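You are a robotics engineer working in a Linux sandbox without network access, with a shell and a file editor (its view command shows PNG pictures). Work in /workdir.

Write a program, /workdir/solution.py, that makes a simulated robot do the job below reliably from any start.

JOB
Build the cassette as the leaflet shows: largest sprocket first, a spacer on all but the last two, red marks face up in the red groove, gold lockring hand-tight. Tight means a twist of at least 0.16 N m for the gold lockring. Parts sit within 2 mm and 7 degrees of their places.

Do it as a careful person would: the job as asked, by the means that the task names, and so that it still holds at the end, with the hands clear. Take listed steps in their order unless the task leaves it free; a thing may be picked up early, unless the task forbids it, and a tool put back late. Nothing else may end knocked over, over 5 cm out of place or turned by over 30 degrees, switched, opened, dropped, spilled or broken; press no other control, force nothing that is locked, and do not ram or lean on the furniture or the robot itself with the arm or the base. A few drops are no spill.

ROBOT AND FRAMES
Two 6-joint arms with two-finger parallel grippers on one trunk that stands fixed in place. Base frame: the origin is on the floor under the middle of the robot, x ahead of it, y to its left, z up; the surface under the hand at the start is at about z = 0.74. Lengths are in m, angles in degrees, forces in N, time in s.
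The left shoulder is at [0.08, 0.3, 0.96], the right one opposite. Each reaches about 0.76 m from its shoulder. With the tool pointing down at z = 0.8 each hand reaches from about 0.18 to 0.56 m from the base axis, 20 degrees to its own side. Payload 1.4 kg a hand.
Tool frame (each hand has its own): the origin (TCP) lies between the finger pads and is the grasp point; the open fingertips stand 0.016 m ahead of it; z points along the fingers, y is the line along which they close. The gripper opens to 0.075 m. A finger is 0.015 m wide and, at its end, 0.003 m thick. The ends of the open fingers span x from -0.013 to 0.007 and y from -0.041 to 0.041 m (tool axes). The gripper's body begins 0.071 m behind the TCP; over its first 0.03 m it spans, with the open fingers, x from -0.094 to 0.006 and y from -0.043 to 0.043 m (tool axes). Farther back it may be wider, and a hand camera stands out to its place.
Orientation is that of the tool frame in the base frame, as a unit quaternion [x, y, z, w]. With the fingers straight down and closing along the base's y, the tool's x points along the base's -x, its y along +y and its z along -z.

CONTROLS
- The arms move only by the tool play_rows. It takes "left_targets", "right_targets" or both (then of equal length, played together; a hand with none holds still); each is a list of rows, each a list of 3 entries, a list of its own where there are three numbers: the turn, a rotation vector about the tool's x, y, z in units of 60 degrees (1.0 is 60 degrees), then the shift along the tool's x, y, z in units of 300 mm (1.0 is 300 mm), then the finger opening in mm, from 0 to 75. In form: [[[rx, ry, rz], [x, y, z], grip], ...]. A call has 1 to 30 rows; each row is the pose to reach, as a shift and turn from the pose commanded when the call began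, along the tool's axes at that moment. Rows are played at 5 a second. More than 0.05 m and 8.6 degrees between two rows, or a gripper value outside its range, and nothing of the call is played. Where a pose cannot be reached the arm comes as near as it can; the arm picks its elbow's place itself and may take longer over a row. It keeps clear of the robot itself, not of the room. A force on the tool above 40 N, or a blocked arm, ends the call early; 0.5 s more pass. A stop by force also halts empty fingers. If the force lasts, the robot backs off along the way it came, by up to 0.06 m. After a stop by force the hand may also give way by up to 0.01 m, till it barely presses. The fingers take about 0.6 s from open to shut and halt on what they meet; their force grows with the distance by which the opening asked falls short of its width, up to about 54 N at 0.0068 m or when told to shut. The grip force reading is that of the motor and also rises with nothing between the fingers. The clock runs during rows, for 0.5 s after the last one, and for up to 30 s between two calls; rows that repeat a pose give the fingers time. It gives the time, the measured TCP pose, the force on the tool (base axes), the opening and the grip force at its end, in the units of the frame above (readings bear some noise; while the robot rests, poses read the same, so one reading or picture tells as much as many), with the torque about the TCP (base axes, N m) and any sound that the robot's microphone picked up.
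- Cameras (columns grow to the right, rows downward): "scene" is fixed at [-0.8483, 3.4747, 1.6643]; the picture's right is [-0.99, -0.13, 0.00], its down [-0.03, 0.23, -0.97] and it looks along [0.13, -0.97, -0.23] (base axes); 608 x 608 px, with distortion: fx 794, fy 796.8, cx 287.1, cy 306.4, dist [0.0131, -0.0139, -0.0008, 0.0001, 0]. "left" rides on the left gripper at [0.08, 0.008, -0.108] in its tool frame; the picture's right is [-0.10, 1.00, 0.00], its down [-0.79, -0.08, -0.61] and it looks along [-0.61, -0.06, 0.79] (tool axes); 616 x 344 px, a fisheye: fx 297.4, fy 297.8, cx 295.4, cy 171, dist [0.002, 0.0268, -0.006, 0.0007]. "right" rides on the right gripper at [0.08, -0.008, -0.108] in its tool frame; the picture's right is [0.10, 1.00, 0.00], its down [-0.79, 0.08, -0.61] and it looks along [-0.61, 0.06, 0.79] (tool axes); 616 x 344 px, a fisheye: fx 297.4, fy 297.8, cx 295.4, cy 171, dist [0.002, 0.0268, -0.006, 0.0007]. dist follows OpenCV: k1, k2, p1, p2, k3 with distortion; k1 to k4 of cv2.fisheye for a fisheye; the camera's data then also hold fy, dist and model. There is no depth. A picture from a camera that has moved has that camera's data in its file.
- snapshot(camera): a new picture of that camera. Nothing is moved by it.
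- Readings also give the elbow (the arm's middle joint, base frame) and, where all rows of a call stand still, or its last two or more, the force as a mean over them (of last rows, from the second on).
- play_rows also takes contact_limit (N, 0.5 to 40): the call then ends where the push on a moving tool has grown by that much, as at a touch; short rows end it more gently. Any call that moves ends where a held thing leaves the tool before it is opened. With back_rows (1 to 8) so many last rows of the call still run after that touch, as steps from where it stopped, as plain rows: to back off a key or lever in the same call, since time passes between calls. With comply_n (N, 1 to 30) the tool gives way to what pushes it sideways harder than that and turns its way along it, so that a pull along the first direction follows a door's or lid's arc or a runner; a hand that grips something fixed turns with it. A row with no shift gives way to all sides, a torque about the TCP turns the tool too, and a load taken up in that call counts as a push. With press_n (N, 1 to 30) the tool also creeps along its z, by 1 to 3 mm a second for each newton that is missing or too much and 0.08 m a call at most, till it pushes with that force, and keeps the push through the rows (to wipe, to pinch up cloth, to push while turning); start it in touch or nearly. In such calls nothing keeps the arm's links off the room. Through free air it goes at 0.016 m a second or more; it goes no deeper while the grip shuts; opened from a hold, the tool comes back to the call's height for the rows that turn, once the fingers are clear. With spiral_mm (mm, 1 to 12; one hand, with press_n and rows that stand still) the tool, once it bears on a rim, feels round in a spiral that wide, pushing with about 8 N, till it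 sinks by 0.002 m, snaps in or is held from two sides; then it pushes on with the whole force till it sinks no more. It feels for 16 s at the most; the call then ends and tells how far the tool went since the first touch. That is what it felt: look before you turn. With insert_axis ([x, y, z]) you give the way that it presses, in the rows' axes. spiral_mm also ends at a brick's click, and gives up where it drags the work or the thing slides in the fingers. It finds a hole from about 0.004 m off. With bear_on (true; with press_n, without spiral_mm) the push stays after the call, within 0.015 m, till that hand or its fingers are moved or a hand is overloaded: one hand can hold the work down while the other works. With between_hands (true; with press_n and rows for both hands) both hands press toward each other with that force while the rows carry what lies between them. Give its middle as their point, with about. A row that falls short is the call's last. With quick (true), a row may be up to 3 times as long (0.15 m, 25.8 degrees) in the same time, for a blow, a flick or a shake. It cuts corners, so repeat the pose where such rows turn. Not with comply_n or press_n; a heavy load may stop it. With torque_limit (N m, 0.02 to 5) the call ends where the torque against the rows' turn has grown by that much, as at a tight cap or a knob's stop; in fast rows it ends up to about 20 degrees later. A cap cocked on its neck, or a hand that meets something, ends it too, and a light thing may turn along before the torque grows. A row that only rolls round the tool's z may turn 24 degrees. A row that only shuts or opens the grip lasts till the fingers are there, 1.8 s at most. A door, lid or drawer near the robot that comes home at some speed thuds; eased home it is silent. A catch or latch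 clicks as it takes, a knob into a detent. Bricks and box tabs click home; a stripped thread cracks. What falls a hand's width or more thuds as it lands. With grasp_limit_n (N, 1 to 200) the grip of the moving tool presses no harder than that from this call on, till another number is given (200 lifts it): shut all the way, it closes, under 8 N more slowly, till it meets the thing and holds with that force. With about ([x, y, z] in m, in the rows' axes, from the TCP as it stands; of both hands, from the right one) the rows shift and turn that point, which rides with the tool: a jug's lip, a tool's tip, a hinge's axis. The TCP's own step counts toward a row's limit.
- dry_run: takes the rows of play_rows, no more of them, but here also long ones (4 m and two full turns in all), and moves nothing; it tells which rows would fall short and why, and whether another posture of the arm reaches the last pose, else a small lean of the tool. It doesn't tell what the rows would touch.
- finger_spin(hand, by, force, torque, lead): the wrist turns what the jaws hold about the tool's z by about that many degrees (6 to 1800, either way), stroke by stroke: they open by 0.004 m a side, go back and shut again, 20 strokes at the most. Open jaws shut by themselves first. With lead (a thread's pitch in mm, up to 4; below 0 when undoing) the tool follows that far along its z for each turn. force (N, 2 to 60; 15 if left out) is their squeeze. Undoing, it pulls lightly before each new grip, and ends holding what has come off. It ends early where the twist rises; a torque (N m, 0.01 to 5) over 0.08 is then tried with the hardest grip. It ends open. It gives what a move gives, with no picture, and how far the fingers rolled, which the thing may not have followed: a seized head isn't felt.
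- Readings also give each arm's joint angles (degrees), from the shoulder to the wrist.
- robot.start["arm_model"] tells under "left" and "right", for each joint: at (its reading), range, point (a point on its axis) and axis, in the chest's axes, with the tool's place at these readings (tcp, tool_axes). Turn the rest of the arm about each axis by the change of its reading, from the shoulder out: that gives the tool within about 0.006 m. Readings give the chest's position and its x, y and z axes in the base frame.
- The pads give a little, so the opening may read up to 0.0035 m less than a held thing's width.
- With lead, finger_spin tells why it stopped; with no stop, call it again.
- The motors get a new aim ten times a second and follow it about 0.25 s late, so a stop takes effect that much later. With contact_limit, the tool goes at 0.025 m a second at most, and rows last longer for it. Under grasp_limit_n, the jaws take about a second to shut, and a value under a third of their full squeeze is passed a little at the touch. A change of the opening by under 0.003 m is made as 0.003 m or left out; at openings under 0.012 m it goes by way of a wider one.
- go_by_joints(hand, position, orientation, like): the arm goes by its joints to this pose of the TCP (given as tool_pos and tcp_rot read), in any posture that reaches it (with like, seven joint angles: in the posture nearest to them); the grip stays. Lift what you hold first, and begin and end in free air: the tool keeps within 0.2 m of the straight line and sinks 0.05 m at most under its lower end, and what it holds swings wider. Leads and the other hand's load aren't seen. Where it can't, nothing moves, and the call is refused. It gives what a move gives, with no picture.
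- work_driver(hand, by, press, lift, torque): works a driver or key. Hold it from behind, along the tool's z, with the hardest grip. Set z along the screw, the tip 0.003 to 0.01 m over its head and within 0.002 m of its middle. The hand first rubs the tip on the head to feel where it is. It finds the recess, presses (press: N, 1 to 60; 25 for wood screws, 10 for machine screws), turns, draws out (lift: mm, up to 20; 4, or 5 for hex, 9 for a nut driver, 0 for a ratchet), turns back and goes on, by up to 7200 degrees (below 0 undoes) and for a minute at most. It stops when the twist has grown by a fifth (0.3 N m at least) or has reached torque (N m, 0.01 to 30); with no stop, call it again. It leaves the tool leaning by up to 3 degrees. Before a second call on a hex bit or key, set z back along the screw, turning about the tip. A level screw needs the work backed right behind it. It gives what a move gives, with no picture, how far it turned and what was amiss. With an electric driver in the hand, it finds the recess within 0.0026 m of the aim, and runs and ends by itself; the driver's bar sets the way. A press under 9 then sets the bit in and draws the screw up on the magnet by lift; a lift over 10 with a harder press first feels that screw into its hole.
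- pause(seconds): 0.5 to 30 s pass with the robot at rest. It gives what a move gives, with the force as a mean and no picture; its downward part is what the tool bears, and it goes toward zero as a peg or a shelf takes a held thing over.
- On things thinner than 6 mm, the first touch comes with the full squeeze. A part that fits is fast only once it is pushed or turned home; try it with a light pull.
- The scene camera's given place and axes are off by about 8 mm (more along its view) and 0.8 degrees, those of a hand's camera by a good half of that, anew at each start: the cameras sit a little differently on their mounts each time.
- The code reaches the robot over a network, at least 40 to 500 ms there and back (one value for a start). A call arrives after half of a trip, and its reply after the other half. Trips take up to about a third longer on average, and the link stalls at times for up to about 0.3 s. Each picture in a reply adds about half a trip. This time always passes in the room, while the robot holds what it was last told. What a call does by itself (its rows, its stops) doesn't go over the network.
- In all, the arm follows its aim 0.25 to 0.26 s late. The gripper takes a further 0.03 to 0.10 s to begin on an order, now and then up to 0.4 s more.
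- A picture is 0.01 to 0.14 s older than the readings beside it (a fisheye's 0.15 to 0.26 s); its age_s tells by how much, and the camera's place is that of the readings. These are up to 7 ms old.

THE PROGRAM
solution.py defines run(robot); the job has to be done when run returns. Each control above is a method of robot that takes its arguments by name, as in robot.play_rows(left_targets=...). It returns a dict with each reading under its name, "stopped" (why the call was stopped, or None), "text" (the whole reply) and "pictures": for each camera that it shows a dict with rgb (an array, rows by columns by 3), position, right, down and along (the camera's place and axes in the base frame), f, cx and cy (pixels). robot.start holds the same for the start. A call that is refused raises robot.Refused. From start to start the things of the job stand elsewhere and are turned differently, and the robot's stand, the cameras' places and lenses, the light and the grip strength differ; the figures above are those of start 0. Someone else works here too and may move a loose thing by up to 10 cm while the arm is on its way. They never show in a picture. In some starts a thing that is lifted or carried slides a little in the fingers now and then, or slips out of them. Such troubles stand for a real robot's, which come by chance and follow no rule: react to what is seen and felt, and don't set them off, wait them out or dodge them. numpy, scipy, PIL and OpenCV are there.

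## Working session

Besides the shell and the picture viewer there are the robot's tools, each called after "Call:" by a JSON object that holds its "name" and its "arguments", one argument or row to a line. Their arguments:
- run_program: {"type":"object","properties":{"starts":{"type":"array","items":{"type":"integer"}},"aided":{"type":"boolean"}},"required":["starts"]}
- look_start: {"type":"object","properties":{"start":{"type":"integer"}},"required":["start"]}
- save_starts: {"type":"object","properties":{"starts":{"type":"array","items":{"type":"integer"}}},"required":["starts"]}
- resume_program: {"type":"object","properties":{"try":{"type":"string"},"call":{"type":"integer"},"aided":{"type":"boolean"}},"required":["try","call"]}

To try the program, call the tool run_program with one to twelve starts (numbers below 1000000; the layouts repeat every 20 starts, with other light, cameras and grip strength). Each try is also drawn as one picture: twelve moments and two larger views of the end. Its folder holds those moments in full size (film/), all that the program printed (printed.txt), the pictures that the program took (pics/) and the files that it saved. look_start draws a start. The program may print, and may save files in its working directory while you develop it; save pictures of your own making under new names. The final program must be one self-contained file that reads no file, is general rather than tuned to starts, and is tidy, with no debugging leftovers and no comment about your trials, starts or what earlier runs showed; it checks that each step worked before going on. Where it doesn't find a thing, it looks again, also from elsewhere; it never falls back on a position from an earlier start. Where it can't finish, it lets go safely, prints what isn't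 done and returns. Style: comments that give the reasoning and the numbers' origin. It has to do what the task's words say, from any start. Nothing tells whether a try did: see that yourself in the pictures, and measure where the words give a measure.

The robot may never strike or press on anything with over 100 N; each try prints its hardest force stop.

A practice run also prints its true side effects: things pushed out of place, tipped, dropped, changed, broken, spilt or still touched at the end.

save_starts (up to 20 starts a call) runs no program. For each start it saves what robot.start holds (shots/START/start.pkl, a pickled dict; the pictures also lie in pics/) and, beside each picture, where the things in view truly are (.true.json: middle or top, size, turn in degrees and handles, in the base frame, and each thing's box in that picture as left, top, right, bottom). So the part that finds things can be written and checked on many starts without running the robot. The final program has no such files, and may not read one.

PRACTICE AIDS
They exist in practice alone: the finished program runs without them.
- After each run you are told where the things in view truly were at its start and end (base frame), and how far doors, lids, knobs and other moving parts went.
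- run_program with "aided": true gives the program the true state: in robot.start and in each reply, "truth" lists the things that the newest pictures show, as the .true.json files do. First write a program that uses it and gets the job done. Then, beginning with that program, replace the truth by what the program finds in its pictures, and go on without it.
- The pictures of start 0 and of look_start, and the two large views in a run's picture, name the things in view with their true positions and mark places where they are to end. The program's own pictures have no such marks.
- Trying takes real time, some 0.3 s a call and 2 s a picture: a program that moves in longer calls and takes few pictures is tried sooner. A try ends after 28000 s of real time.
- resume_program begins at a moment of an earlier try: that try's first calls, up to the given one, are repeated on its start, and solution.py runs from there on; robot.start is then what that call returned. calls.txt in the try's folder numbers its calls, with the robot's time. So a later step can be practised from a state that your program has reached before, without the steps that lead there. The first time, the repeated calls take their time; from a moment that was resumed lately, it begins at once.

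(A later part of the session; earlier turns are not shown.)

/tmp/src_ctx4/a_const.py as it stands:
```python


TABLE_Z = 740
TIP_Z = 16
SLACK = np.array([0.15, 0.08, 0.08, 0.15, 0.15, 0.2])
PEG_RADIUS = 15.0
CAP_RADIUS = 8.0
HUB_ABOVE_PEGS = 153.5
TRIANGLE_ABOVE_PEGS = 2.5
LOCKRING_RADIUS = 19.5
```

```bash
cd /workdir; cat src/a_base.py src/a_const.py src/a_dev.py src/b_arm.py
```

```text
import cv2
import numpy as np
from scipy.optimize import least_squares
from scipy.spatial.transform import Rotation

# ---------------------------------------------------------------------------
# Poses: 4 x 4 matrices, lengths in mm, angles in degrees
# ---------------------------------------------------------------------------

UP = np.array([0.0, 0.0, 1.0])


class Trouble(Exception):
    """A step did not work; the text says what was seen or felt."""


def unit(vector):
    vector = np.asarray(vector, float)
    return vector / np.linalg.norm(vector, axis=-1, keepdims=True)


def pose(place=(0, 0, 0), turn=(0, 0, 0)):
    """Pose from a place and a rotation vector."""
    result = np.eye(4)
    result[:3, :3] = cv2.Rodrigues(np.radians(np.asarray(turn, float)))[0]
    result[:3, 3] = place
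    return result


def frame(place, z_axis, x_hint):
    """Pose with the given z axis and its x axis as near to the hint as can be."""
    z_axis = unit(z_axis)
    x_axis = unit(x_hint - z_axis * (z_axis @ x_hint))
    result = pose(place)
    result[:3, :3] = np.c_[x_axis, np.cross(z_axis, x_axis), z_axis]
    return result


def placed(where, points):
    return np.asarray(points, float) @ where[:3, :3].T + where[:3, 3]


def moved(where, shift=(0, 0, 0), turn=(0, 0, 0), about=None):
    """The pose turned about a point (its own origin if none) and shifted, in base axes."""
    about = where[:3, 3] if about is None else np.asarray(about, float)
    return pose(about + shift, turn) @ pose(-about) @ where


def difference(goal, now):
    """Shift and rotation vector, in base axes, that take `now` to `goal`."""
    turn = Rotation.from_matrix(goal[:3, :3] @ now[:3, :3].T).as_rotvec(degrees=True)
    return np.r_[goal[:3, 3] - now[:3, 3], turn]


def level(azimuth):
    """Level unit vector(s) at an azimuth."""
    angle = np.radians(azimuth)
    return np.stack([np.cos(angle), np.sin(angle), 0 * angle], -1)


def azimuth(vector):
    return np.degrees(np.arctan2(vector[1], vector[0]))


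def wrapped(angle, period=360):
    return (angle + period / 2) % period - period / 2


norm = np.linalg.norm
inverse = np.linalg.inv


TABLE_Z = 740
TIP_Z = 16
SLACK = np.array([0.15, 0.08, 0.08, 0.15, 0.15, 0.2])
PEG_RADIUS = 15.0
CAP_RADIUS = 7.7
HUB_ABOVE_PEGS = 153.5
TRIANGLE_ABOVE_PEGS = 2.5
LOCKRING_RADIUS = 19.3
RACKED = (32, 28, 24, 21, 18, 16, 14)
SMALLEST = 12
SPACERS = 6
SPROCKET_THICKNESS, SPACER_THICKNESS, SMALLEST_THICKNESS = 1.8, 3.0, 5.0
BODY_LENGTH = 35.0
MARK_RADIUS = 20.7
SPACER_RADIUS = 21.0
PEDESTAL_RADIUS = 20.5
PEG_HEIGHT = 13.5
SMALLEST_MARK_RADIUS = 18.4
FLANGE = 5.0
THREAD_PITCH = 1.06
STROKE_TORQUE, TIGHTENING_TORQUE = 0.3, 0.4
RACK_THICKNESS = 13.0
DEV = {}  #D
def say(*a): DEV['r'].say(*a) if DEV else None  #D
def note(p, outline, where): DEV['r'].note('fit', outline=outline, where=where, pic=p.n) if DEV else None  #D
def truth(name):  #D
    T = getattr(DEV.get('r'), '__dict__', {}).get('truth', {}); hub = T.get('hub stand')  #D
    S = sorted([t for k, t in T.items() if hub and t.get('centre', [0, 0, 0])[2] > .875 and 'leaf' not in k], key=lambda t: t['centre'][2])  #D
    return [(t['name'][:12], np.round(1000 * np.array(t['centre']) - [1000 * hub['centre'][0], 1000 * hub['centre'][1], 919]).tolist(), t.get('yaw'), t.get('tilt')) for t in S[-1:]]  #D


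# ---------------------------------------------------------------------------
# One arm: its model, and motion that makes up for the joints' friction
# ---------------------------------------------------------------------------

# play_rows allows 50 mm and 8.6 degrees a row, and 30 rows a call.
ROW_MM, ROW_DEGREES, ROWS = 40, 6.5, 30
OPEN = 75
STIFFNESS = np.array([1.4, 1.4, 1.45, 0.25, 0.18, 0.17])       # N m a degree; torque readings over the joints' lag
HAND_CENTRE = (-35, 0, -90)     # about where the hand's weight acts, tool axes


class Arm:
    """Joint angles are always in terms of the readings; `true` poses are where
    the hand really is, going by the errors that the survey has measured."""

    def __init__(self, robot, side):
        self.robot, self.side = robot, side
        self.outward = 1 if side == "left" else -1
        model = robot.start["arm_model"][side]
        limits = np.array(model["range"], float)
        self.real = limits[:, 1] > limits[:, 0]          # the list holds one dummy joint
        self.low, self.high = limits[self.real].T
        # The elbow is straight at 14 degrees; short of that the hand can still be steered.
        self.low[2] = 19
        chest = 1000 * np.array(robot.start["chest position"])
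        self.rest = np.array(model["at"], float)[self.real]
        self.points = 1000 * np.array(model["point"])[self.real] + chest
        self.axes = unit(np.array(model["axis"])[self.real])
        self.cross = np.cross(np.eye(3), self.axes[:, None])
        tool_axes = np.array(model["tool_axes"])
        self.rest_tool = frame(1000 * np.array(model["tcp"]) + chest, tool_axes[2], tool_axes[0])
        self.offset = np.zeros(6)       # true less read joint angles
        self.play = np.zeros(6)         # slack that the hand's weight takes up
        self.focal = 1.0                # true over given focal length
        self.grip = OPEN
        self.read(robot.start)
        self.given_mount = inverse(self.tool(self.joints)) @ camera_pose(robot.start["pictures"][side])
        self.mount = self.finger_mount = self.given_mount.copy()
        self.command = self.joints.copy()
        self.command_known, self.stopped = False, None

    # --- model

    def links(self, joints):
        """How each link has moved from the model's posture; takes stacks of postures."""
        angle = np.radians(joints - self.rest)[..., None, None]
        turns = np.eye(3) + np.sin(angle) * self.cross + (1 - np.cos(angle)) * self.cross @ self.cross
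        links = np.zeros(turns.shape[:-2] + (4, 4))
        links[..., :3, :3], links[..., 3, 3] = turns, 1
        links[..., :3, 3] = self.points - (turns @ self.points[:, :, None])[..., 0]
        for i in range(1, 6):
            links[..., i, :, :] = links[..., i - 1, :, :] @ links[..., i, :, :]
        return links

    def tool(self, joints):
        return self.links(joints)[..., 5, :, :] @ self.rest_tool

    def hinges(self, joints):
        """Points on the joints' axes, the axes, and the tool's pose."""
        links = self.links(joints)
        turns = links[..., :3, :3]
        points = (turns @ self.points[:, :, None])[..., 0] + links[..., :3, 3]
        return points, (turns @ self.axes[:, :, None])[..., 0], links[..., 5, :, :] @ self.rest_tool

    def jacobian(self, joints):
        points, axes, tool = self.hinges(joints)
        return np.vstack([np.radians(np.cross(axes, tool[:3, 3] - points)).T, axes.T]), tool

    def weight_side(self, joints):
        """For each joint, -1 to 1: the side of its slack on which the hand's weight lays it."""
        points, axes, tool = self.hinges(joints)
        centre = tool[..., None, :3, :3] @ np.array(HAND_CENTRE, float) + tool[..., None, :3, 3]
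        lever = (np.cross(centre - points, -UP) * axes).sum(-1)
        return np.tanh(lever / 5)

    def errors(self, joints):
        return self.offset + self.play * self.weight_side(joints)

    def true(self, joints=None):
        joints = self.joints if joints is None else joints
        return self.tool(joints + self.errors(joints))

    def solve(self, goal, seed=None, margin=1.5):
        """Joint readings that truly put the tool at the goal; None if out of reach."""
        joints = np.array(self.joints if seed is None else seed, float)
        weights = np.array([1, 1, 1, 3, 3, 3.0])          # a degree counts as 3 mm
        for _ in range(60):
            jacobian, tool = self.jacobian(joints + self.errors(joints))
            miss = difference(goal, tool) * weights
            if norm(miss) < 0.01:
                return joints
            jacobian *= weights[:, None]
            step = np.linalg.solve(jacobian.T @ jacobian + 1e-3 * norm(miss) * np.eye(6), jacobian.T @ miss)
            joints = np.clip(joints + step * min(1, 20 / abs(step).max()), self.low + margin, self.high - margin)
        return None

    # --- readings

    def read(self, reply):
        """Take in a reply. The joints read to 0.1 degrees, a millimetre at the
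        hand, so they are refined with the tool's place, which reads to 0.1 mm."""
        side = self.side
        rough = np.array(reply[side + "_joint angles"], float)[self.real]
        jacobian, tool = self.jacobian(rough)
        miss = 1000 * np.array(reply[side + "_tool_pos"]) - tool[:3, 3]
        shifts = jacobian[:3]
        self.joints = rough + shifts.T @ np.linalg.solve(shifts @ shifts.T + 2 * np.eye(3), miss)
        self.opening = 1000 * reply[side + "_opening"]
        self.squeeze = reply[side + "_finger_force"]
        self.force = np.array(reply[side + "_contact_force"], float)
        self.torque = np.array(reply[side + "_ft_torque"], float)

    # --- motion

    def synchronise(self):
        """Rows count from the commanded pose, which can't be read. At the start
        and after a stop, an absolute move to where the hand stands fixes it."""
        tool = self.tool(self.joints)
        like = np.zeros(len(self.real))
        like[self.real] = self.joints
        self.command, self.command_known = self.joints.copy(), True
        self.read(self.robot.go_by_joints(
            hand=self.side, position=(tool[:3, 3] / 1000).tolist(),
            orientation=Rotation.from_matrix(tool[:3, :3]).as_quat().tolist(), like=like.tolist()))

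    def play_commands(self, commands, **options):
        """Play joint commands, one to a row. Tells whether all were played."""
        for first in range(0, len(commands), ROWS):
            batch = commands[first:first + ROWS]
            steps = inverse(self.tool(self.command)) @ self.tool(np.array(batch))
            turns = Rotation.from_matrix(steps[:, :3, :3]).as_rotvec(degrees=True)
            rows = [[(turn / 60).tolist(), (step[:3, 3] / 300).tolist(), float(self.grip)]
                    for turn, step in zip(turns, steps)]
            reply = self.robot.play_rows(**{self.side + "_targets": rows}, **options)
            self.read(reply)
            self.command, self.stopped = batch[-1], reply["stopped"]
            if reply["stopped"] or "out of reach" in reply["text"]:
                self.command, self.command_known = self.joints.copy(), False
                return False
        return True

    def follow(self, path, speed=ROW_MM, rest=2, **options):
        """Command the postures in turn, at `speed` mm a row, then rest for some rows."""
        if not self.command_known:
            self.synchronise()
        commands, here = [], self.command
        for posture in path:
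            change = posture - here
            tools = self.tool(here + np.linspace(0, 1, 21)[:, None] * change)
            shift = norm(np.diff(tools[:, :3, 3], axis=0), axis=1).max()
            turn = Rotation.from_matrix(tools[1:, :3, :3] @ inverse(tools[:-1, :3, :3])).magnitude().max()
            count = int(20 * max(shift / speed, np.degrees(turn) / ROW_DEGREES * ROW_MM / max(speed, 10))) + 1
            commands += [here + change * k / count for k in range(1, count + 1)]
            here = posture
        return self.play_commands(commands + commands[-1:] * rest, **options)

    def line(self, goals):
        """Postures along straight lines through true poses; None if they leave the arm's reach."""
        start, path = self.true(self.command), [self.command]
        for goal in goals:
            way = difference(goal, start)
            count = int(max(norm(way[:3]) / 8, norm(way[3:]) / 4)) + 1
            for k in range(1, count + 1):
                path.append(self.solve(moved(start, way[:3] * k / count, way[3:] * k / count), path[-1], margin=0.7))
                if path[-1] is None:
                    return None
            start = goal
        return path[1:]

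    def try_slide(self, *goals, speed=8, **options):
        """Command the hand along straight lines through true poses. Tells whether it went unstopped."""
        path = self.line(goals)
        if path is None:
            raise Trouble(f"the {self.side} hand can't reach {goals[-1][:3, 3].round()}")
        return self.follow(path, speed, **options)

    def slide(self, *goals, **options):
        if not self.try_slide(*goals, **options):
            raise Trouble(f"the {self.side} hand was stopped: {self.stopped or 'out of reach'}")

    def lag(self):
        return difference(self.true(self.command), self.true())

    def led(self, goal, lag=None):
        """The command for a goal, if the hand trails it as it trails its command now."""
        lag = self.lag() if lag is None else lag
        return moved(goal, lag[:3], lag[3:])

    def pushing(self, goal, force):
        """The joint command with which the soft joints hold the hand at the goal while it exerts a force."""
        joints = self.solve(goal)
        if joints is None:
            raise Trouble(f"the {self.side} hand can't reach {goal[:3, 3].round()}")
        torques = np.degrees(force @ self.jacobian(joints + self.errors(joints))[0][:3]) / 1000
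        return np.clip(joints + torques / STIFFNESS, self.low + 0.7, self.high - 0.7)

    def lower_to(self, goal, within, speed=5):
        """Come down on a true pose, in free air, to within so many mm.

        The joints stick and slip, so a small nudge either does nothing or jumps.
        Coming down anew with a corrected aim ends more alike each time."""
        self.slide(self.led(goal), speed=speed)
        for _ in range(4):
            if norm(difference(goal, self.true())[:3]) < within:
                break
            aim = self.led(goal)
            self.slide(moved(aim, 12 * UP), aim, speed=4)

    def set_grip(self, opening, **options):
        self.grip = opening
        self.follow([self.command], rest=5, **options)

    def look(self):
        return Picture(self, self.robot.snapshot(camera=self.side)["pictures"][self.side])
```

```bash
cd /workdir; cat src/f_room.py
```

```text
# ---------------------------------------------------------------------------
# Keeping clear
# ---------------------------------------------------------------------------

# Spheres (x, y, z, radius) that cover the hand and one finger, in tool axes; from
# the given sizes and from pictures that one hand took of the other.
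HAND = np.array([[-20, 20, -75, 28], [-20, -20, -75, 28], [-70, 20, -78, 30], [-70, -20, -78, 30],
                 [-44, 0, -115, 36], [-44, 0, -160, 38], [15, 0, -118, 13], [50, 0, -118, 12], [88, 0, -118, 21]], float)
FINGER = np.array([[3, 2, 11, 5], [-3, 3, -2, 10], [-10, 5, -20, 17], [-20, 8, -44, 25], [-58, 6, -54, 20]], float)
# Spheres on the arm: link, the two joints between which it lies, how far along, radius.
LIMBS = [(1, 1, 2, 0.5, 45), (1, 1, 2, 1.0, 60), (2, 2, 3, 0.25, 60), (2, 2, 3, 0.5, 52),
         (2, 2, 3, 0.75, 45), (2, 2, 3, 1.0, 48), (3, 3, 4, 0.6, 38)]
TRUNK = (pose(), (-200, -210, 0), (130, 210, 1100))


def spheres(arm, joints, load=None):
    """Middles and radii of the spheres that cover an arm and its load, for a stack of postures."""
    points, axes, tool = arm.hinges(joints + arm.offset)
    fingers = [FINGER * (1, side, 1, 1) + (0, side * max(arm.grip, arm.opening) / 2, 0, 0) for side in (1, -1)]
    hand = np.vstack([HAND] + fingers + ([] if load is None else [load]))
    middles = [hand[:, :3] @ np.swapaxes(tool[..., :3, :3], -1, -2) + tool[..., None, :3, 3]]
    middles += [points[..., [a], :] * (1 - share) + points[..., [b], :] * share for _, a, b, share, _ in LIMBS]
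    middles.append(points[..., [4], :] + 22 * axes[..., [4], :])          # the wrist's outer motor
    return np.concatenate(middles, -2), np.r_[hand[:, 3], [limb[4] for limb in LIMBS], 40]


class Room:
    """Upright boxes (pose, low corner, high corner) that the hands stay out of."""

    def __init__(self, arms):
        self.arms = arms
        self.boxes = dict(trunk=TRUNK)
        self.load = {side: None for side in arms}
        self.random = np.random.default_rng(0)

    def clearance(self, arm, joints, others=None):
        """Least distance of the arm from everything else, for each posture."""
        middles, radii = spheres(arm, joints, self.load[arm.side])
        least = np.inf
        for name, (where, low, high) in self.boxes.items():
            local = placed(inverse(where), middles)
            gaps = norm(np.maximum(0, np.maximum(np.subtract(low, local), local - high)), axis=-1) - radii
            if name == "trunk":                   # the arm's root stands on it
                gaps = gaps[..., :-len(LIMBS) - 1]
            least = np.minimum(least, gaps.min(-1))
        if others is None:
            # The robot itself halts an arm that travels within about 35 mm of the other one.
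            other = next(other for other in self.arms.values() if other is not arm)
            centres, sizes = spheres(other, other.joints, self.load[other.side])
            others = centres, sizes + 25
        gaps = norm(middles[..., None, :] - others[0], axis=-1) - radii[:, None] - others[1]
        return np.minimum(least, gaps.min((-1, -2)))

    def route(self, arm, goal, margin):
        """Postures that lead to the goal through free air: straight, else by one or two random waypoints."""
        start = arm.joints
        at_start, at_goal = self.clearance(arm, np.array([start, goal]))

        def free(a, b):
            way = np.linspace(a, b, int(abs(b - a).max() / 2.5) + 3)
            # Near its ends the way may be as tight as the ends themselves are.
            need = np.minimum(at_start - 2 + 0.7 * abs(way - start).max(1), at_goal - 2 + 0.7 * abs(way - goal).max(1))
            return (self.clearance(arm, way) >= np.minimum(need, margin)).all()

        if free(start, goal):
            return [goal]
        from_start, to_goal = [], []
        for attempt in range(600):
            share = self.random.uniform(0, 1)
            spread = self.random.normal(size=6) * (4 + attempt / 15)
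            via = np.clip(start + share * (goal - start) + spread, arm.low + 4, arm.high - 4)
            if self.clearance(arm, via) < margin:
                continue
            first, last = free(start, via), free(via, goal)
            if first and last:
                return [via, goal]
            if first or last:
                for known in (to_goal if first else from_start)[-5:]:
                    if free(via, known):
                        return [via, known, goal] if first else [known, via, goal]
                (from_start if first else to_goal).append(via)
        raise Trouble(f"the {arm.side} arm finds no free way")

    def travel(self, arm, goal, margin=20, speed=ROW_MM):
        for attempt in range(3):
            if arm.follow(self.route(arm, goal, margin + 8 * attempt), speed, rest=3):
                return
            if arm.stopped:
                break
        raise Trouble(f"the {arm.side} hand was stopped on its way: {arm.stopped or 'the other arm is too near'}")


def hand_pose(place, heading, dip, roll):
    """Tool pointing along a heading and dipping below the level. At roll 0 the
    camera hangs below it; at roll 90 the camera is on its left."""
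    ahead = level(heading) * np.cos(np.radians(dip)) - UP * np.sin(np.radians(dip))
    left = level(heading + 90)
    return frame(place, ahead, np.cross(left, ahead) * np.cos(np.radians(roll)) + left * np.sin(np.radians(roll)))


def reach(arm, goal, margin=4):
    """The posture, elbow up, that puts the tool at the goal; None if there is none."""
    bearing = azimuth(goal[:3, 3] - 150 * goal[:3, 2] - arm.points[0])
    ahead, left = level(bearing), level(bearing + 90)
    dip = np.degrees(np.arctan2(-goal[2, 2], goal[:3, 2] @ ahead))
    swing = np.degrees(np.arcsin(np.clip(goal[:3, 2] @ left, -1, 1)))
    # The right arm's joints read as the mirror image of the left arm's.
    seed = np.clip([-bearing * arm.outward, 40, 90, dip - 40, 90 + swing * arm.outward, 0], arm.low + 5, arm.high - 5)
    now = arm.tool(seed)
    seed[5] = -arm.outward * np.degrees(np.arctan2(goal[:3, 0] @ now[:3, 1], goal[:3, 0] @ now[:3, 0]))
    return arm.solve(goal, np.clip(seed, arm.low + 5, arm.high - 5), margin)


def leaned(arm, tool, turn, most=30):
    """The pose turned about the fingertips, `turn` at a time, till the arm reaches it."""
    for count in range(most):
        result = moved(tool, turn=count * turn, about=placed(tool, (0, 0, TIP_Z)))
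        if reach(arm, result, 2.5) is not None:
            return result
    raise Trouble(f"the {arm.side} hand can't reach {tool[:3, 3].round()}")


def watching_posture(room, arm, target, holding, busy, seed):
    """A posture from which the arm's camera looks steeply down on the target, past the spheres
    `holding` of the other arm and clear of all those, `busy`, that it will pass through.
    Found by sampling round the best so far."""
    middles, radii = holding
    mean, spread = np.array(seed, float), np.full(6, 15.0)
    for _ in range(14):
        joints = np.clip(mean + spread * room.random.normal(size=(250, 6)), arm.low + 3, arm.high - 3)
        cameras = arm.true(joints) @ arm.mount
        sight = target - cameras[:, :3, 3]
        distance, ray = norm(sight, axis=1), unit(sight)
        right, down, along = np.einsum("ni,nij->jn", ray, cameras[:, :3, :3])
        sideways, downward = np.degrees(np.arctan2(right, along)), np.degrees(np.arcsin(down))
        # The line of sight ends short of the fingers that hold the part.
        line = target - ray[:, None] * np.array([45, 70, 95, 120, 150])[:, None]
        free = (norm(line[:, :, None] - middles, axis=3) - radii).min((1, 2))
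        cost = (np.degrees(np.arccos(-ray[:, 2])) + abs(distance - 150) / 6
                # The picture spans 55 degrees to a side and 32 up; the hand's own fingers fill its lower middle.
                + 3 * np.clip(abs(sideways) - 40, 0, None) + 3 * np.clip(-downward - 17, 0, None)
                + 3 * np.clip(downward + 19 - 0.9 * abs(sideways), 0, None)
                + 2 * np.clip(10 - free, 0, None) + 2 * np.clip(22 - room.clearance(arm, joints, busy), 0, None))
        best = joints[np.argsort(cost)[:20]]
        mean, spread = best.mean(0), 1.25 * best.std(0) + 0.3
    return best[0], cost.min()
```

```bash
cd /workdir; cat src/h_job.py | sed -n 1,300p
```

```text
# ---------------------------------------------------------------------------
# The job
# ---------------------------------------------------------------------------

VIEWS = [((300, 260, 910), 0, 72, 0), ((320, 170, 910), 20, 70, 0), ((330, 150, 900), 30, 70, 30), ((370, 160, 910), 20, 60, 30),
         ((380, 180, 940), 10, 40, 60), ((370, 120, 910), -30, 70, -30), ((320, 120, 930), -70, 50, -60),
         ((600, -30, 1010), -40, 50, -120), ((590, -40, 980), -30, 50, 90), ((430, 20, 970), 40, 30, -150)]
DIP = 45
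WATCHING = np.array([15, 52, 48, 40, 65, 108.0])
WORKING_X = 502
HOOKING = [(3, -3, 0, 6), (-8, -3, 0, 6), (-10, 3, 0, 5), (-12, 2, 0, 0), (-14, 1, 3, -1), (-14, 1, -3, -1), (-14, -2.5, 0, 0)]
STIRRING = [(3, 0, 0), (-8, 0, 0)] + [(-8, *(3.5 * level(angle)[:2])) for angle in range(0, 361, 45)] + [(-8, 0, 0), (-8, -10, 0)]


class Part:
    """A part's frame has its origin in the middle of its top face, z up, and x away from its red mark."""

    def __init__(self, name, radius, thickness, outline, keyed):
        self.name, self.radius, self.thickness, self.outline, self.keyed = name, radius, thickness, outline, keyed
        self.grip = None        # the tool's pose in the part's frame
        self.room = 0           # how far above its seat the fingers have to let it go

    def spheres(self):
        middles = placed(inverse(self.grip), 0.7 * self.radius * level(np.arange(0, 360, 30)))
        return np.c_[middles, np.full(len(middles), 0.3 * self.radius + 1)]


def sprocket(teeth):
    thickness = SMALLEST_THICKNESS if teeth == SMALLEST else SPROCKET_THICKNESS
    outline = np.vstack([bore_outline(), teeth_outline(teeth)])
    return Part(f"{teeth}-tooth sprocket", pitch_radius(teeth) + 2.5, thickness, outline, True)


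def spacer():
    outline = np.vstack([circle(SPACER_RADIUS, 0, 48, -1), circle(17.6, 0, 48, -1, True)])
    return Part("spacer", SPACER_RADIUS, SPACER_THICKNESS, outline, False)


def lockring():
    outline = np.vstack([circle(LOCKRING_RADIUS, 0, 48), circle(11, 0, 24, 1, True)])
    return Part("lockring", LOCKRING_RADIUS, 12, outline, False)


def rim_grip(heading, dip, depth, height=5):
    """The tool's pose in a part's frame for a grip across its rim, `depth` below its top face.

    The hand dips, so a corner of each pad is lowest; the rim is held `height` above it."""
    tool = hand_pose((0, 0, 0), heading, dip, 0)
    slope = np.tan(np.radians(dip))
    contact = placed(tool, (6.5, 0, TIP_Z)) + height * (UP + level(heading) * max(min((slope - 1 / slope) / 2, 7 / height), -1.5))
    return moved(tool, -contact - depth * UP)


class Job:
    def __init__(self, robot):
        self.arms = {side: Arm(robot, side) for side in ("left", "right")}
        self.room = Room(self.arms)
        self.top = -BODY_LENGTH          # of the stack, from the top of the freehub body
        self.pulled = 0.0

    def other(self, arm):
        return self.arms["right" if arm.side == "left" else "left"]

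    def nearer(self, place):
        """The arm on whose side of the board a place (in the hub's frame) lies."""
        return self.arms["left" if place[1] > 0 else "right"]

    def go(self, arm, tool, margin=18, speed=ROW_MM):
        posture = reach(arm, tool, 2)
        if posture is None:
            raise Trouble(f"the {arm.side} hand can't reach {tool[:3, 3].round()}")
        self.room.travel(arm, posture, margin, speed)

    def park(self, arm):
        self.go(arm, hand_pose((380, 380 * arm.outward, 1000), 0, 45, 0), 25)

    # --- finding things

    def expect_anywhere(self):
        self.room.boxes = dict(trunk=TRUNK, low=(pose(), (0, -900, 0), (1500, 900, 840)), kit=(pose(), (430, -400, 0), (1500, 400, 920)),
                               leaflet=(pose((615, 0, 745), (0, 29, 0)), (0, -230, -50), (300, 230, 310)))

    def views(self, arm):
        side = arm.outward
        for place, heading, dip, roll in VIEWS:
            self.go(arm, hand_pose(np.multiply(place, (1, side, 1)), heading * side, dip, roll * side), 30)
            yield arm.look()

    def calibrate(self):
        self.expect_anywhere()
        for arm in self.arms.values():
            arm.slide(moved(arm.true(), (-40, 0, 90)), speed=30)
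            self.go(arm, hand_pose((400, 380 * arm.outward, 1050), 0, 10, 0), 30)
            opened = arm.look()
            arm.set_grip(0)
            support = find_mount(arm, opened, arm.look())
            say("mount", support)  #D
        pictures = []
        for arm in self.arms.values():
            pictures += self.views(arm)
            self.park(arm)
        self.board = board = Board(self.arms, pictures)
        self.spacers = list(range(SPACERS))
        self.leaflet = board.hub @ pose((115, 0, -174), (0, 29, 0))
        say("hub", board.hub[:3, 3], azimuth(board.hub[:3, 0]), board.pegs[-1], [arm.offset for arm in self.arms.values()])  #D
        self.furnish()

    def refind_board(self, *arms):
        self.expect_anywhere()
        pictures = []
        for views in zip(*[self.views(arm) for arm in arms]):
            pictures += views
            if self.board.refind(pictures):
                return self.furnish()
        raise Trouble("the board wasn't found again")

    def furnish(self):
        """Tell the room where the work stands."""
        board = self.board
        hub, peg_z = board.hub, -HUB_ABOVE_PEGS
        boxes = dict(trunk=TRUNK, board=(hub, (-900, -900, -900), (900, 900, peg_z - 13)),
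                     plate=(hub, (-55, -65, -900), (55, 65, peg_z + 3)), hub=(hub, (-28, -28, -900), (28, 28, 0)),
                     leaflet=(self.leaflet, (0, -180, -50), (200, 180, 310)))
        for number, place in enumerate(board.pegs + [board.lockring]):
            boxes["peg", number] = (hub, place - (22, 22, 20), place + (22, 22, 2))
        if self.top > -BODY_LENGTH:
            for turn in (0, 45):
                boxes["stack", turn] = (hub @ pose(turn=(0, 0, turn)), (-55, -55, -BODY_LENGTH), (55, 55, min(self.top, -25)))
        for teeth, mark in board.marks.items():
            radius = pitch_radius(teeth) + 2.5
            boxes[teeth] = (board.rack_pose(placed(hub, mark)), (-radius, -radius, -5), (radius, radius, 5))
        self.room.boxes = boxes

    # --- at the pegs

    def roomiest(self, arm, place, headings):
        """Of these headings, the one that leaves the hand most room at a peg."""
        def room_at(heading):
            joints = reach(arm, moved(rim_grip(heading, DIP, 0), place + 14 * UP), 6)
            return -99 if joints is None else min(self.room.clearance(arm, joints), 25) - abs(heading + 20 * arm.outward) / 10
        return max(headings, key=room_at)

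    def see_peg(self, arm, where, grip):
        """Go above a peg and find it. `where` is a level pose at its top, `grip` the tool's pose from there."""
        self.go(arm, moved(where @ grip, 45 * UP), 15)
        picture = arm.look()
        found, support = find(picture, circle(PEG_RADIUS, 0, 48, 1), where, (4, 4, 1.5, 0.3, 0.3, 0.01), 16)
        say("peg", difference(found, where), round(support, 2))  #D
        if support < 0.5:
            raise Trouble("a peg isn't where it was")
        return frame(found[:3, 3], UP, where[:3, 0]), picture

    def close_in(self, arm, tool):
        arm.slide(arm.led(moved(tool, 15 * UP)))
        arm.lower_to(tool, 1.2)
        say("at pick", difference(arm.true(), tool))  #D

    def lift_by_rim(self, arm, part, where, light, firm):
        """Take a part off its peg. At full squeeze the pads sink in by 2 mm and would
        hold the peg's foot too, so they squeeze firmly only once they are above it."""
        tool = where @ part.grip
        self.close_in(arm, tool)
        arm.set_grip(light)
        say("gripped", arm.opening, arm.squeeze, difference(arm.true(), tool))  #D
        arm.slide(moved(arm.true(), 22 * UP), speed=3)
        rise = difference(arm.true(), tool)[2]
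        say("lifted", arm.opening, arm.squeeze, rise, arm.force)  #D
        if rise < 8:
            raise Trouble(f"the {part.name} sticks on its peg")
        arm.set_grip(firm)
        arm.slide(moved(tool, 50 * UP))
        say("firm", arm.opening, arm.squeeze)  #D
        arm.look()  #D
        if arm.opening < max(firm + 1.5, part.radius):
            raise Trouble(f"the {part.name} isn't in the fingers")

    def shift_board(self, distance):
        """Slide the board along x, each hand holding the nearest rack on its side from above."""
        board, starts, way = self.board, {}, np.array([np.sign(distance), 0, 0])
        for arm in self.arms.values():
            rack = min((rack for rack in board.racks if self.nearer(rack) is arm), key=lambda rack: rack[0])
            tips = placed(board.hub, np.r_[rack[:2], -HUB_ABOVE_PEGS - PEG_HEIGHT + 7])
            tool = frame(tips + TIP_Z * UP, -UP, -arm.outward * board.hub[:3, 1])
            arm.grip = RACK_THICKNESS + 24
            self.go(arm, moved(tool, 95 * UP))
            arm.slide(arm.led(moved(tool, 20 * UP)), speed=12)
            arm.lower_to(tool, 2.5)
            arm.set_grip(0)
            say("holds", arm.opening, arm.squeeze, difference(arm.true(), tool))  #D
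            arm.look()  #D
            if abs(arm.opening - RACK_THICKNESS) > 6:
                raise Trouble("the board's rack isn't in the fingers")
            starts[arm] = arm.true()

        def gone(arm):
            return difference(arm.true(), starts[arm])[:3] @ way

        # Each hand's force grows till its side of the board keeps up; together they need about 14 N.
        forces, aim = {arm: 4.0 for arm in starts}, 0
        for _ in range(30):
            if min(map(gone, starts)) > abs(distance) - 4 or max(forces.values()) > 25:
                break
            for arm in starts:
                forces[arm] += np.clip((aim - gone(arm) - 2) / 4, -2, 2)
            aim = min(min(map(gone, starts)) + 16, abs(distance))
            for arm in starts:
                arm.follow([arm.pushing(moved(starts[arm], aim * way), forces[arm] * way)], speed=5)
            say("shift", round(aim), [(round(forces[arm], 1), difference(arm.true(), starts[arm]).round(1).tolist(), arm.force) for arm in starts])  #D
        shift = np.mean([gone(arm) for arm in starts]) * way
        for arm in starts:
            arm.slide(moved(starts[arm], difference(arm.true(), starts[arm])[:3] * (1, 1, 0)), speed=8)
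        for arm in starts:
            arm.look()  #D
            arm.set_grip(RACK_THICKNESS + 24)
            arm.slide(moved(arm.true(), 95 * UP), speed=12)
        before, board.hub = board.hub, moved(board.hub, shift)
        self.furnish()
        for arm in starts:
            self.park(arm)
        self.refind_board(arm)
        self.pulled += before[0, 3] - board.hub[0, 3]

    def pick_spacer(self, arm):
        part, board = spacer(), self.board
        number = max(self.spacers, key=lambda number: (self.nearer(board.pegs[number]) is arm, board.pegs[number][0]))
        place = placed(board.hub, board.pegs[number])
        heading = -30 * arm.outward
        part.grip, part.room = rim_grip(heading, DIP, 1.5), 2.5
        turn = self.roomiest(arm, place, range(-60, 61, 10)) - heading
        arm.grip = 2 * part.radius + 16
        peg, _ = self.see_peg(arm, pose(place, turn * UP), part.grip)
        self.lift_by_rim(arm, part, moved(peg, -0.5 * UP), 38, 33)
        self.spacers.remove(number)
        return part

    def see_smallest(self, arm, part, grip):
        """Go above the smallest sprocket and find its pose on its peg."""
        middle = placed(self.board.hub, self.board.pegs[-1]) + 1.5 * UP
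        self.go(arm, moved(pose(middle) @ grip, 45 * UP), 15)
        picture, teeth = arm.look(), teeth_outline(SMALLEST)
        found, support = max((find(picture, teeth, pose(middle, turn * UP), (4, 4, 1.5, 0.3, 0.3, 5), 16) for turn in range(0, 30, 5)),
                             key=lambda result: result[1])
        marks = [picture.on_level(pixel, found[2, 3]) - found[:3, 3] for pixel, _ in picture.red_spots()]
        marks = [mark for mark in marks if abs(norm(mark) - SMALLEST_MARK_RADIUS) < 3]
        note(picture, teeth, found)  #D
        say("smallest", marks, difference(found, pose(middle)), support)  #D
        if support < 0.6 or not marks:
            raise Trouble(f"the {part.name} isn't on its peg")
        # The mark is in line with a tooth, and the teeth give the direction more exactly.
        heading = azimuth(-marks[0])
        say("phase", wrapped(azimuth(found[:3, 0]) - heading, 30))  #D
        return pose(found[:3, 3], (heading + wrapped(azimuth(found[:3, 0]) - heading, 360 / SMALLEST)) * UP)

    def turn_smallest(self):
        """The smallest sprocket lies flat, and its mark has to point toward the groove's side before
        a dipping hand can bring it to the hub. An upright hand turns it on its peg, while the hub is still bare."""
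        part, board = sprocket(SMALLEST), self.board
        arm = self.nearer(board.pegs[-1])
        arm.grip = OPEN - 5
        middle = azimuth(placed(board.hub, board.pegs[-1]) - arm.points[0])
        for _ in range(4):
            where = self.see_smallest(arm, part, hand_pose((0, 0, 15), middle, 90, 0))
            turn = wrapped(azimuth(board.hub[:3, 0]) - azimuth(where[:3, 0]))
            if abs(turn) < 20:
                return
            # Each pad takes two teeth; its middle is 3 mm off the tool's axis.
            heading = middle - turn / 2
            heading += wrapped(azimuth(where[:3, 0]) + 15 - heading, 30)
            tool = hand_pose(where[:3, 3] + (TIP_Z - 8) * UP - 3 * level(heading), heading, 90, 0)
            arm.slide(moved(tool, 45 * UP, turn / 4 * UP), moved(tool, 30 * UP), speed=20)
            self.close_in(arm, tool)
            arm.set_grip(0)
            say("gripped", arm.opening, arm.squeeze, difference(arm.true(), tool))  #D
            arm.look()  #D
            arm.try_slide(*[moved(tool, -3 * UP, share * turn * UP, where[:3, 3]) for share in np.arange(1, 13) / 12], speed=25)
            say("turned", arm.opening, arm.squeeze, difference(arm.true(), tool))  #D
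            arm.set_grip(OPEN - 5)
            arm.slide(moved(arm.true(), 50 * UP))
        raise Trouble(f"the {part.name} doesn't turn on its peg")

    def pick_smallest(self):
        part, board = sprocket(SMALLEST), self.board
        arm = self.nearer(board.pegs[-1])
        arm.grip = OPEN - 5
        heading = -30 * arm.outward
        part.grip, part.room = rim_grip(heading, DIP, 1, 5), 1
        self.lift_by_rim(arm, part, self.see_smallest(arm, part, part.grip), 0, 0)
        return arm, part

    def headings(self, arm):
        """The first and the last heading, going clockwise, from which the hand reaches the top of the hub."""
        good = [heading for heading in range(-120, 121, 5) if all(
            reach(arm, moved(rim_grip(heading, DIP, 0), self.board.hub[:3, 3] + rise * UP), 6) is not None for rise in (-10, 35))]
        return max(good), min(good)

    def pick_lockring(self):
        part, board = lockring(), self.board
        arm = self.nearer(board.lockring)
```

```bash
cd /workdir; cat src/h_job.py | sed -n 300,570p
```

```text
        arm = self.nearer(board.lockring)
        arm.grip = 2 * part.radius + 16
        place = np.r_[placed(board.hub, board.lockring)[:2], board.hub[2, 3] - HUB_ABOVE_PEGS + 4.5]
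        heading = self.headings(arm)[0] - 5
        part.grip = rim_grip(heading, DIP, 2.5, 4.5)
        where = pose(place, (self.roomiest(arm, place, range(-60, 61, 10)) - heading) * UP)
        self.go(arm, moved(where @ part.grip, 45 * UP), 15)
        picture = arm.look()
        # From aslant the flange's lower edge shows too, and would be taken for the upper one.
        outline = np.vstack([part.outline, arc(part.radius, heading + 110, heading + 250, 16, height=-FLANGE)])
        found, support = find(picture, outline, where, (4, 4, 1, 0.3, 0.3, 0.01), 22)
        note(picture, outline, found)  #D
        say("lockring", difference(found, where), support)  #D
        if support < 0.4:
            raise Trouble("the lockring isn't on its peg")
        self.lift_by_rim(arm, part, frame(found[:3, 3], UP, where[:3, 0]), 0, 0)
        return arm, part

    # --- at the racks

    def pick_racked(self, teeth):
        part, board = sprocket(teeth), self.board
        arm, mark = self.nearer(board.marks[teeth]), placed(board.hub, board.marks[teeth])
        tips = max(part.radius - 18, SPACER_RADIUS + 1)
        part.grip = frame((-tips - TIP_Z, 0, -part.thickness / 2), (1, 0, 0), np.array([0, arm.outward, 0.0]))
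        part.room = 0 if self.top == -BODY_LENGTH else 3

        def above(tool, rise, back=0):
            return leaned(arm, moved(tool, rise * UP - back * board.hub[:3, 0]), -board.hub[:3, 1])

        arm.grip = 24
        self.go(arm, above(board.rack_pose(mark) @ part.grip, 45, 85))
        picture = arm.look()
        seen = [picture.on_level(pixel, mark[2]) for pixel, _ in picture.red_spots()]
        found = min(seen, key=lambda place: norm(place - mark), default=None)
        say("mark", None if found is None else found - mark)  #D
        if found is None or norm(found - mark) > 25:
            raise Trouble(f"the {part.name} isn't in its rack")
        tool = above(board.rack_pose(found) @ part.grip, 0)
        arm.slide(above(tool, 45), above(tool, 22), speed=15)
        arm.lower_to(tool, 1.8)
        say("at pick", difference(arm.true(), tool), np.degrees(np.arccos(-tool[2, 2])).round())  #D
        arm.set_grip(0)
        held = arm.true()
        say("gripped", arm.opening, arm.squeeze, difference(held, tool))  #D
        # The slot lets the sprocket lean by just a degree; rocking it keeps it from binding.
        arm.slide(*[above(moved(held, 1.5 * (-1) ** k * board.hub[:3, 0], 0.5 * (-1) ** (k // 2) * UP), 3 * k) for k in range(1, 9)], speed=4)
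        rise = difference(arm.true(), held)[2]
        say("lifted", arm.opening, arm.force, rise)  #D
        if rise < 10:
            raise Trouble(f"the {part.name} sticks in its rack")
        arm.slide(above(tool, 45), speed=6)
        if not 0.7 < arm.opening < 3:
            raise Trouble(f"the {part.name} isn't in the fingers")
        del board.marks[teeth]
        arm.look()  #D
        return arm, part

    # --- putting on

    def watch(self, arm, part):
        """Bring the other hand's camera over the hub; returns that hand and the hub as it sees it."""
        eye, board = self.other(arm), self.board
        eye.grip = 0
        for _ in range(3):
            self.furnish()
            postures = np.array([reach(arm, leaned(arm, board.hub @ pose((0, 0, rise)) @ part.grip, board.hub[:3, 1]), 2)
                                 for rise in (2, 25, self.top + 5)])
            middles, radii = spheres(arm, postures, part.spheres())
            posture, cost = watching_posture(self.room, eye, board.hub[:3, 3], spheres(arm, postures[0]),
                                             (np.vstack(middles), np.tile(radii, 3)), WATCHING)
            sight = (eye.true(posture) @ eye.mount)[:3, 3] - board.hub[:3, 3]  #D
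            say("watch", posture, round(cost), round(np.degrees(np.arccos(unit(sight)[2]))), round(norm(sight)))  #D
            self.room.travel(eye, posture, 18)
            hub = board.see_hub(eye.look())
            if hub is not None:
                return eye, hub
            self.refind_board(eye)
        raise Trouble("the hub wasn't seen")

    def held_pose(self, arm, part):
        """Where the arm's readings put the held part, in the hub's frame."""
        return inverse(self.board.hub) @ arm.true() @ inverse(part.grip)

    def see_held(self, eye, arm, part, hub, loose=False):
        """The held part's pose in the hub's frame, or None if the picture doesn't show it."""
        expected, picture = hub @ self.held_pose(arm, part), eye.look()
        tool = expected @ part.grip
        outline = part.outline[~hidden(picture, placed(expected, part.outline[:, :3]), tool, arm.opening)]
        spread = (3, 3, 1.5, 2, 2, 4 if part.keyed else 0.01)

        def search(guess, pixels):
            found, support = find(picture, outline, guess, spread, pixels)
            # The teeth alone also fit with the sprocket turned by a tooth.
            mark = picture.project(placed(found, (-19.3, 0, 0)))[None, None]
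            return found, support - 0.2 * (part.keyed and picture.sample(mark, picture.redness()).item() < 0.15)

        results = [search(expected, 14)]
        if results[0][1] < 0.65 and loose:
            # It may have slid or swung in the fingers.
            for turn in range(-24, 25, 4) if part.keyed else [0]:
                results.append(search(moved(expected, turn=turn * UP, about=placed(tool, (0, 0, 8))), 26))
        found, support = max(results, key=lambda result: result[1])
        note(picture, outline, found)  #D
        say("held", difference(inverse(hub) @ found, pose((0, 0, part.thickness))), round(support, 2), "kin", difference(found, expected), arm.force)  #D
        return inverse(hub) @ found if support > 0.45 else None

    def over_hub(self, part, rise, ahead=0, aside=0, tilt=0):
        """The tool's pose that puts the part's underside so high above the hub; `ahead`
        counts away from the hand, and `tilt` lowers the side that is next to the hand."""
        hub = self.board.hub
        forward = level(azimuth((hub @ part.grip)[:3, 2]))
        left = np.cross(UP, forward)
        return moved(hub @ pose((0, 0, part.thickness)) @ part.grip,
                     rise * UP + ahead * forward + aside * left, -tilt * left, hub[:3, 3])

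    def enter(self, arm, part, eye, hub, path, entered):
        """Get the held part started on the hub. Returns how the hand trails its command in free air."""
        self.go(arm, self.over_hub(part, 25), 12, 25)
        arm.look()  #D
        for attempt in range(8):
            arm.slide(arm.led(self.over_hub(part, 7)), speed=5)
            seen, lag = self.see_held(eye, arm, part, hub, True), arm.lag()
            if seen is None:
                raise Trouble(f"the {part.name} isn't seen in the fingers")
            part.grip = inverse(self.board.hub @ seen) @ arm.true()
            arm.slide(*[arm.led(leaned(arm, self.over_hub(part, *step), self.board.hub[:3, 1]), lag) for step in path], speed=2.5)
            seen = self.see_held(eye, arm, part, hub)
            say("height", round(self.held_pose(arm, part)[2, 3] - part.thickness, 1))  #D
            if self.held_pose(arm, part)[2, 3] < part.thickness - 7 or seen is not None and entered(seen):
                return lag
            arm.slide(self.over_hub(part, 5), self.over_hub(part, 20), speed=5)
        raise Trouble(f"the {part.name} doesn't go onto the hub")

    def put_on(self, arm, part):
        self.room.load[arm.side] = part.spheres()
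        eye, hub = self.watch(arm, part)
        lag = self.enter(arm, part, eye, hub, HOOKING, lambda seen: norm(seen[:2, 3]) < 2 and seen[2, 3] < part.thickness - 2.3)
        lowest = self.top + part.room
        # Near the shoulder the wrist can't hold the hand level all the way down; the part drops the rest.
        rise = next(rise for rise in np.arange(lowest - 2, 9, 2) if reach(arm, arm.led(self.over_hub(part, rise), lag), 2) is not None)
        down = self.over_hub(part, rise)
        arm.slide(arm.led(down, lag), speed=3)
        say("down", round(self.held_pose(arm, part)[2, 3] - part.thickness, 1), "aim", lowest, rise, arm.force, arm.torque)  #D
        back = -level(azimuth(down[:3, 2]))
        dip = np.cross(back, UP)
        if arm.opening < 10:
            arm.set_grip(7)
            away = [leaned(arm, moved(down, 26 * back, 6 * dip, placed(down, (0, 0, TIP_Z))), dip)]
            away.append(leaned(arm, moved(away[0], 45 * back + 20 * UP, 10 * dip), dip))
        else:
            arm.set_grip(min(2 * part.radius + 10, OPEN))
            away = [moved(down, 15 * back + 12 * UP), moved(down, 80 * back + (20 - lowest) * UP)]
        self.room.load[arm.side] = None
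        arm.slide(away[0], speed=4)
        arm.slide(away[1], speed=10)
        arm.look()  #D
        self.top += part.thickness
        picture = eye.look()
        seat = hub @ pose((0, 0, self.top))
        found, support = find(picture, part.outline, seat, (1, 1, 8, 3, 3, 3 if part.keyed else 0.01), 6)
        note(picture, part.outline, found)  #D
        say("SEATED", part.name, difference(inverse(seat) @ found, np.eye(4)), round(support, 2), truth(part.name))  #D
        self.furnish()

    def add_lockring(self):
        arm, part = self.pick_lockring()
        self.room.load[arm.side] = part.spheres()
        eye, hub = self.watch(arm, part)
        lag = self.enter(arm, part, eye, hub, STIRRING, lambda seen: norm(seen[:2, 3]) < 1.7)
        arm.slide(arm.led(self.over_hub(part, -7), lag), speed=4)
        self.park(eye)
        self.room.load[arm.side] = None
        self.screw_down(arm, part)

    def screw_down(self, arm, part):
        """Turn the lockring clockwise, stroke by stroke, till it is tight."""
        axis, start = self.board.hub[:3, 3], self.over_hub(part, -1)
        heading = azimuth(start[:3, 2])
        sweep, wide = heading - self.headings(arm)[1], 2 * part.radius + 15

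        def round_hub(tool, first, last):
            return [moved(tool, turn=-angle * UP, about=axis) for angle in np.linspace(first, last, 10)]

        def stroke_with(tool):
            before = arm.true()
            free = arm.try_slide(*round_hub(moved(tool, -5 * UP), 0, sweep), speed=30, torque_limit=STROKE_TORQUE)
            say("stroke", free, round(difference(before, arm.true())[5]), arm.opening, arm.torque, arm.lag())  #D
            return free, difference(before, arm.true())[5]

        def swing_back():
            arm.set_grip(wide)
            above = moved(start, 12 * UP)
            arm.slide(*round_hub(above, heading - azimuth(arm.true()[:3, 2]), -3), above, speed=40)

        def feel_top():
            """The tool's pose when the fingertips rest on the ring's top face."""
            arm.set_grip(28)
            arm.slide(arm.led(moved(start, -8 * UP)), speed=3)
            touch = moved(start, difference(arm.true(), start)[2] * UP)
            say("touch", difference(arm.true(), start), arm.force, arm.lag())  #D
            arm.look()  #D
            arm.slide(moved(start, 12 * UP))
            arm.set_grip(wide)
            return touch

        def regrip(tool):
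            for attempt in range(4):
                arm.slide(arm.led(moved(tool, 8 * UP)))
                arm.lower_to(moved(tool, -0.7 * attempt * UP), 1.8)
                arm.set_grip(0)
                say("regrip", arm.opening, difference(arm.true(), tool))  #D
                if 2 * part.radius - 6 < arm.opening < 2 * part.radius + 1:
                    return
                swing_back()
            raise Trouble("the lockring's flange isn't in the fingers")

        def twist():
            """Twist further by small steps; tells whether the ring held the torque without following."""
            before, idle = arm.true(), arm.torque[2]
            for _ in range(8):
                arm.slide(moved(arm.true(arm.command), turn=-2.5 * UP, about=axis), rest=3)
                torque = idle - arm.torque[2] if True else 0
                say("twist", arm.torque, arm.force, difference(before, arm.true())[5].round(1), arm.opening)  #D
                if abs(torque) > TIGHTENING_TORQUE:
                    return arm.opening > part.radius
            return False

        stroke_with(start)
        swing_back()
        first = top = feel_top()
        for _ in range(30):
            # The flange is 5 mm thick, and the fingertips have to stay clear of the sprocket under it.
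            tool = moved(top, -3.7 * UP)
            regrip(tool)
            arm.look()  #D
            free, angle = stroke_with(tool)
            top = moved(top, -angle / 360 * THREAD_PITCH * UP)
            swing_back()
            if not free:
                top = feel_top()
                say("descent", difference(first, top)[2], DEV["r"].truth.get("gold lockring") if DEV and "truth" in DEV["r"].__dict__ else "")  #D
                regrip(moved(top, -3.4 * UP))
                arm.look()  #D
                tight = twist()
                swing_back()
                if tight and difference(first, top)[2] > 3.5:
                    return arm.slide(moved(arm.true(), 30 * UP))
        raise Trouble("the lockring doesn't get tight")

    def fetch_board(self):
        for _ in range(3):
            if self.board.hub[0, 3] > WORKING_X + 12:
                self.shift_board(WORKING_X - self.board.hub[0, 3])

    def add_racked(self, teeth):
        arm, part = self.pick_racked(teeth)
        self.put_on(arm, part)
        return arm

    def add_spacer(self, arm):
        self.put_on(arm, self.pick_spacer(arm))

    def add_smallest(self):
        self.put_on(*self.pick_smallest())
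```

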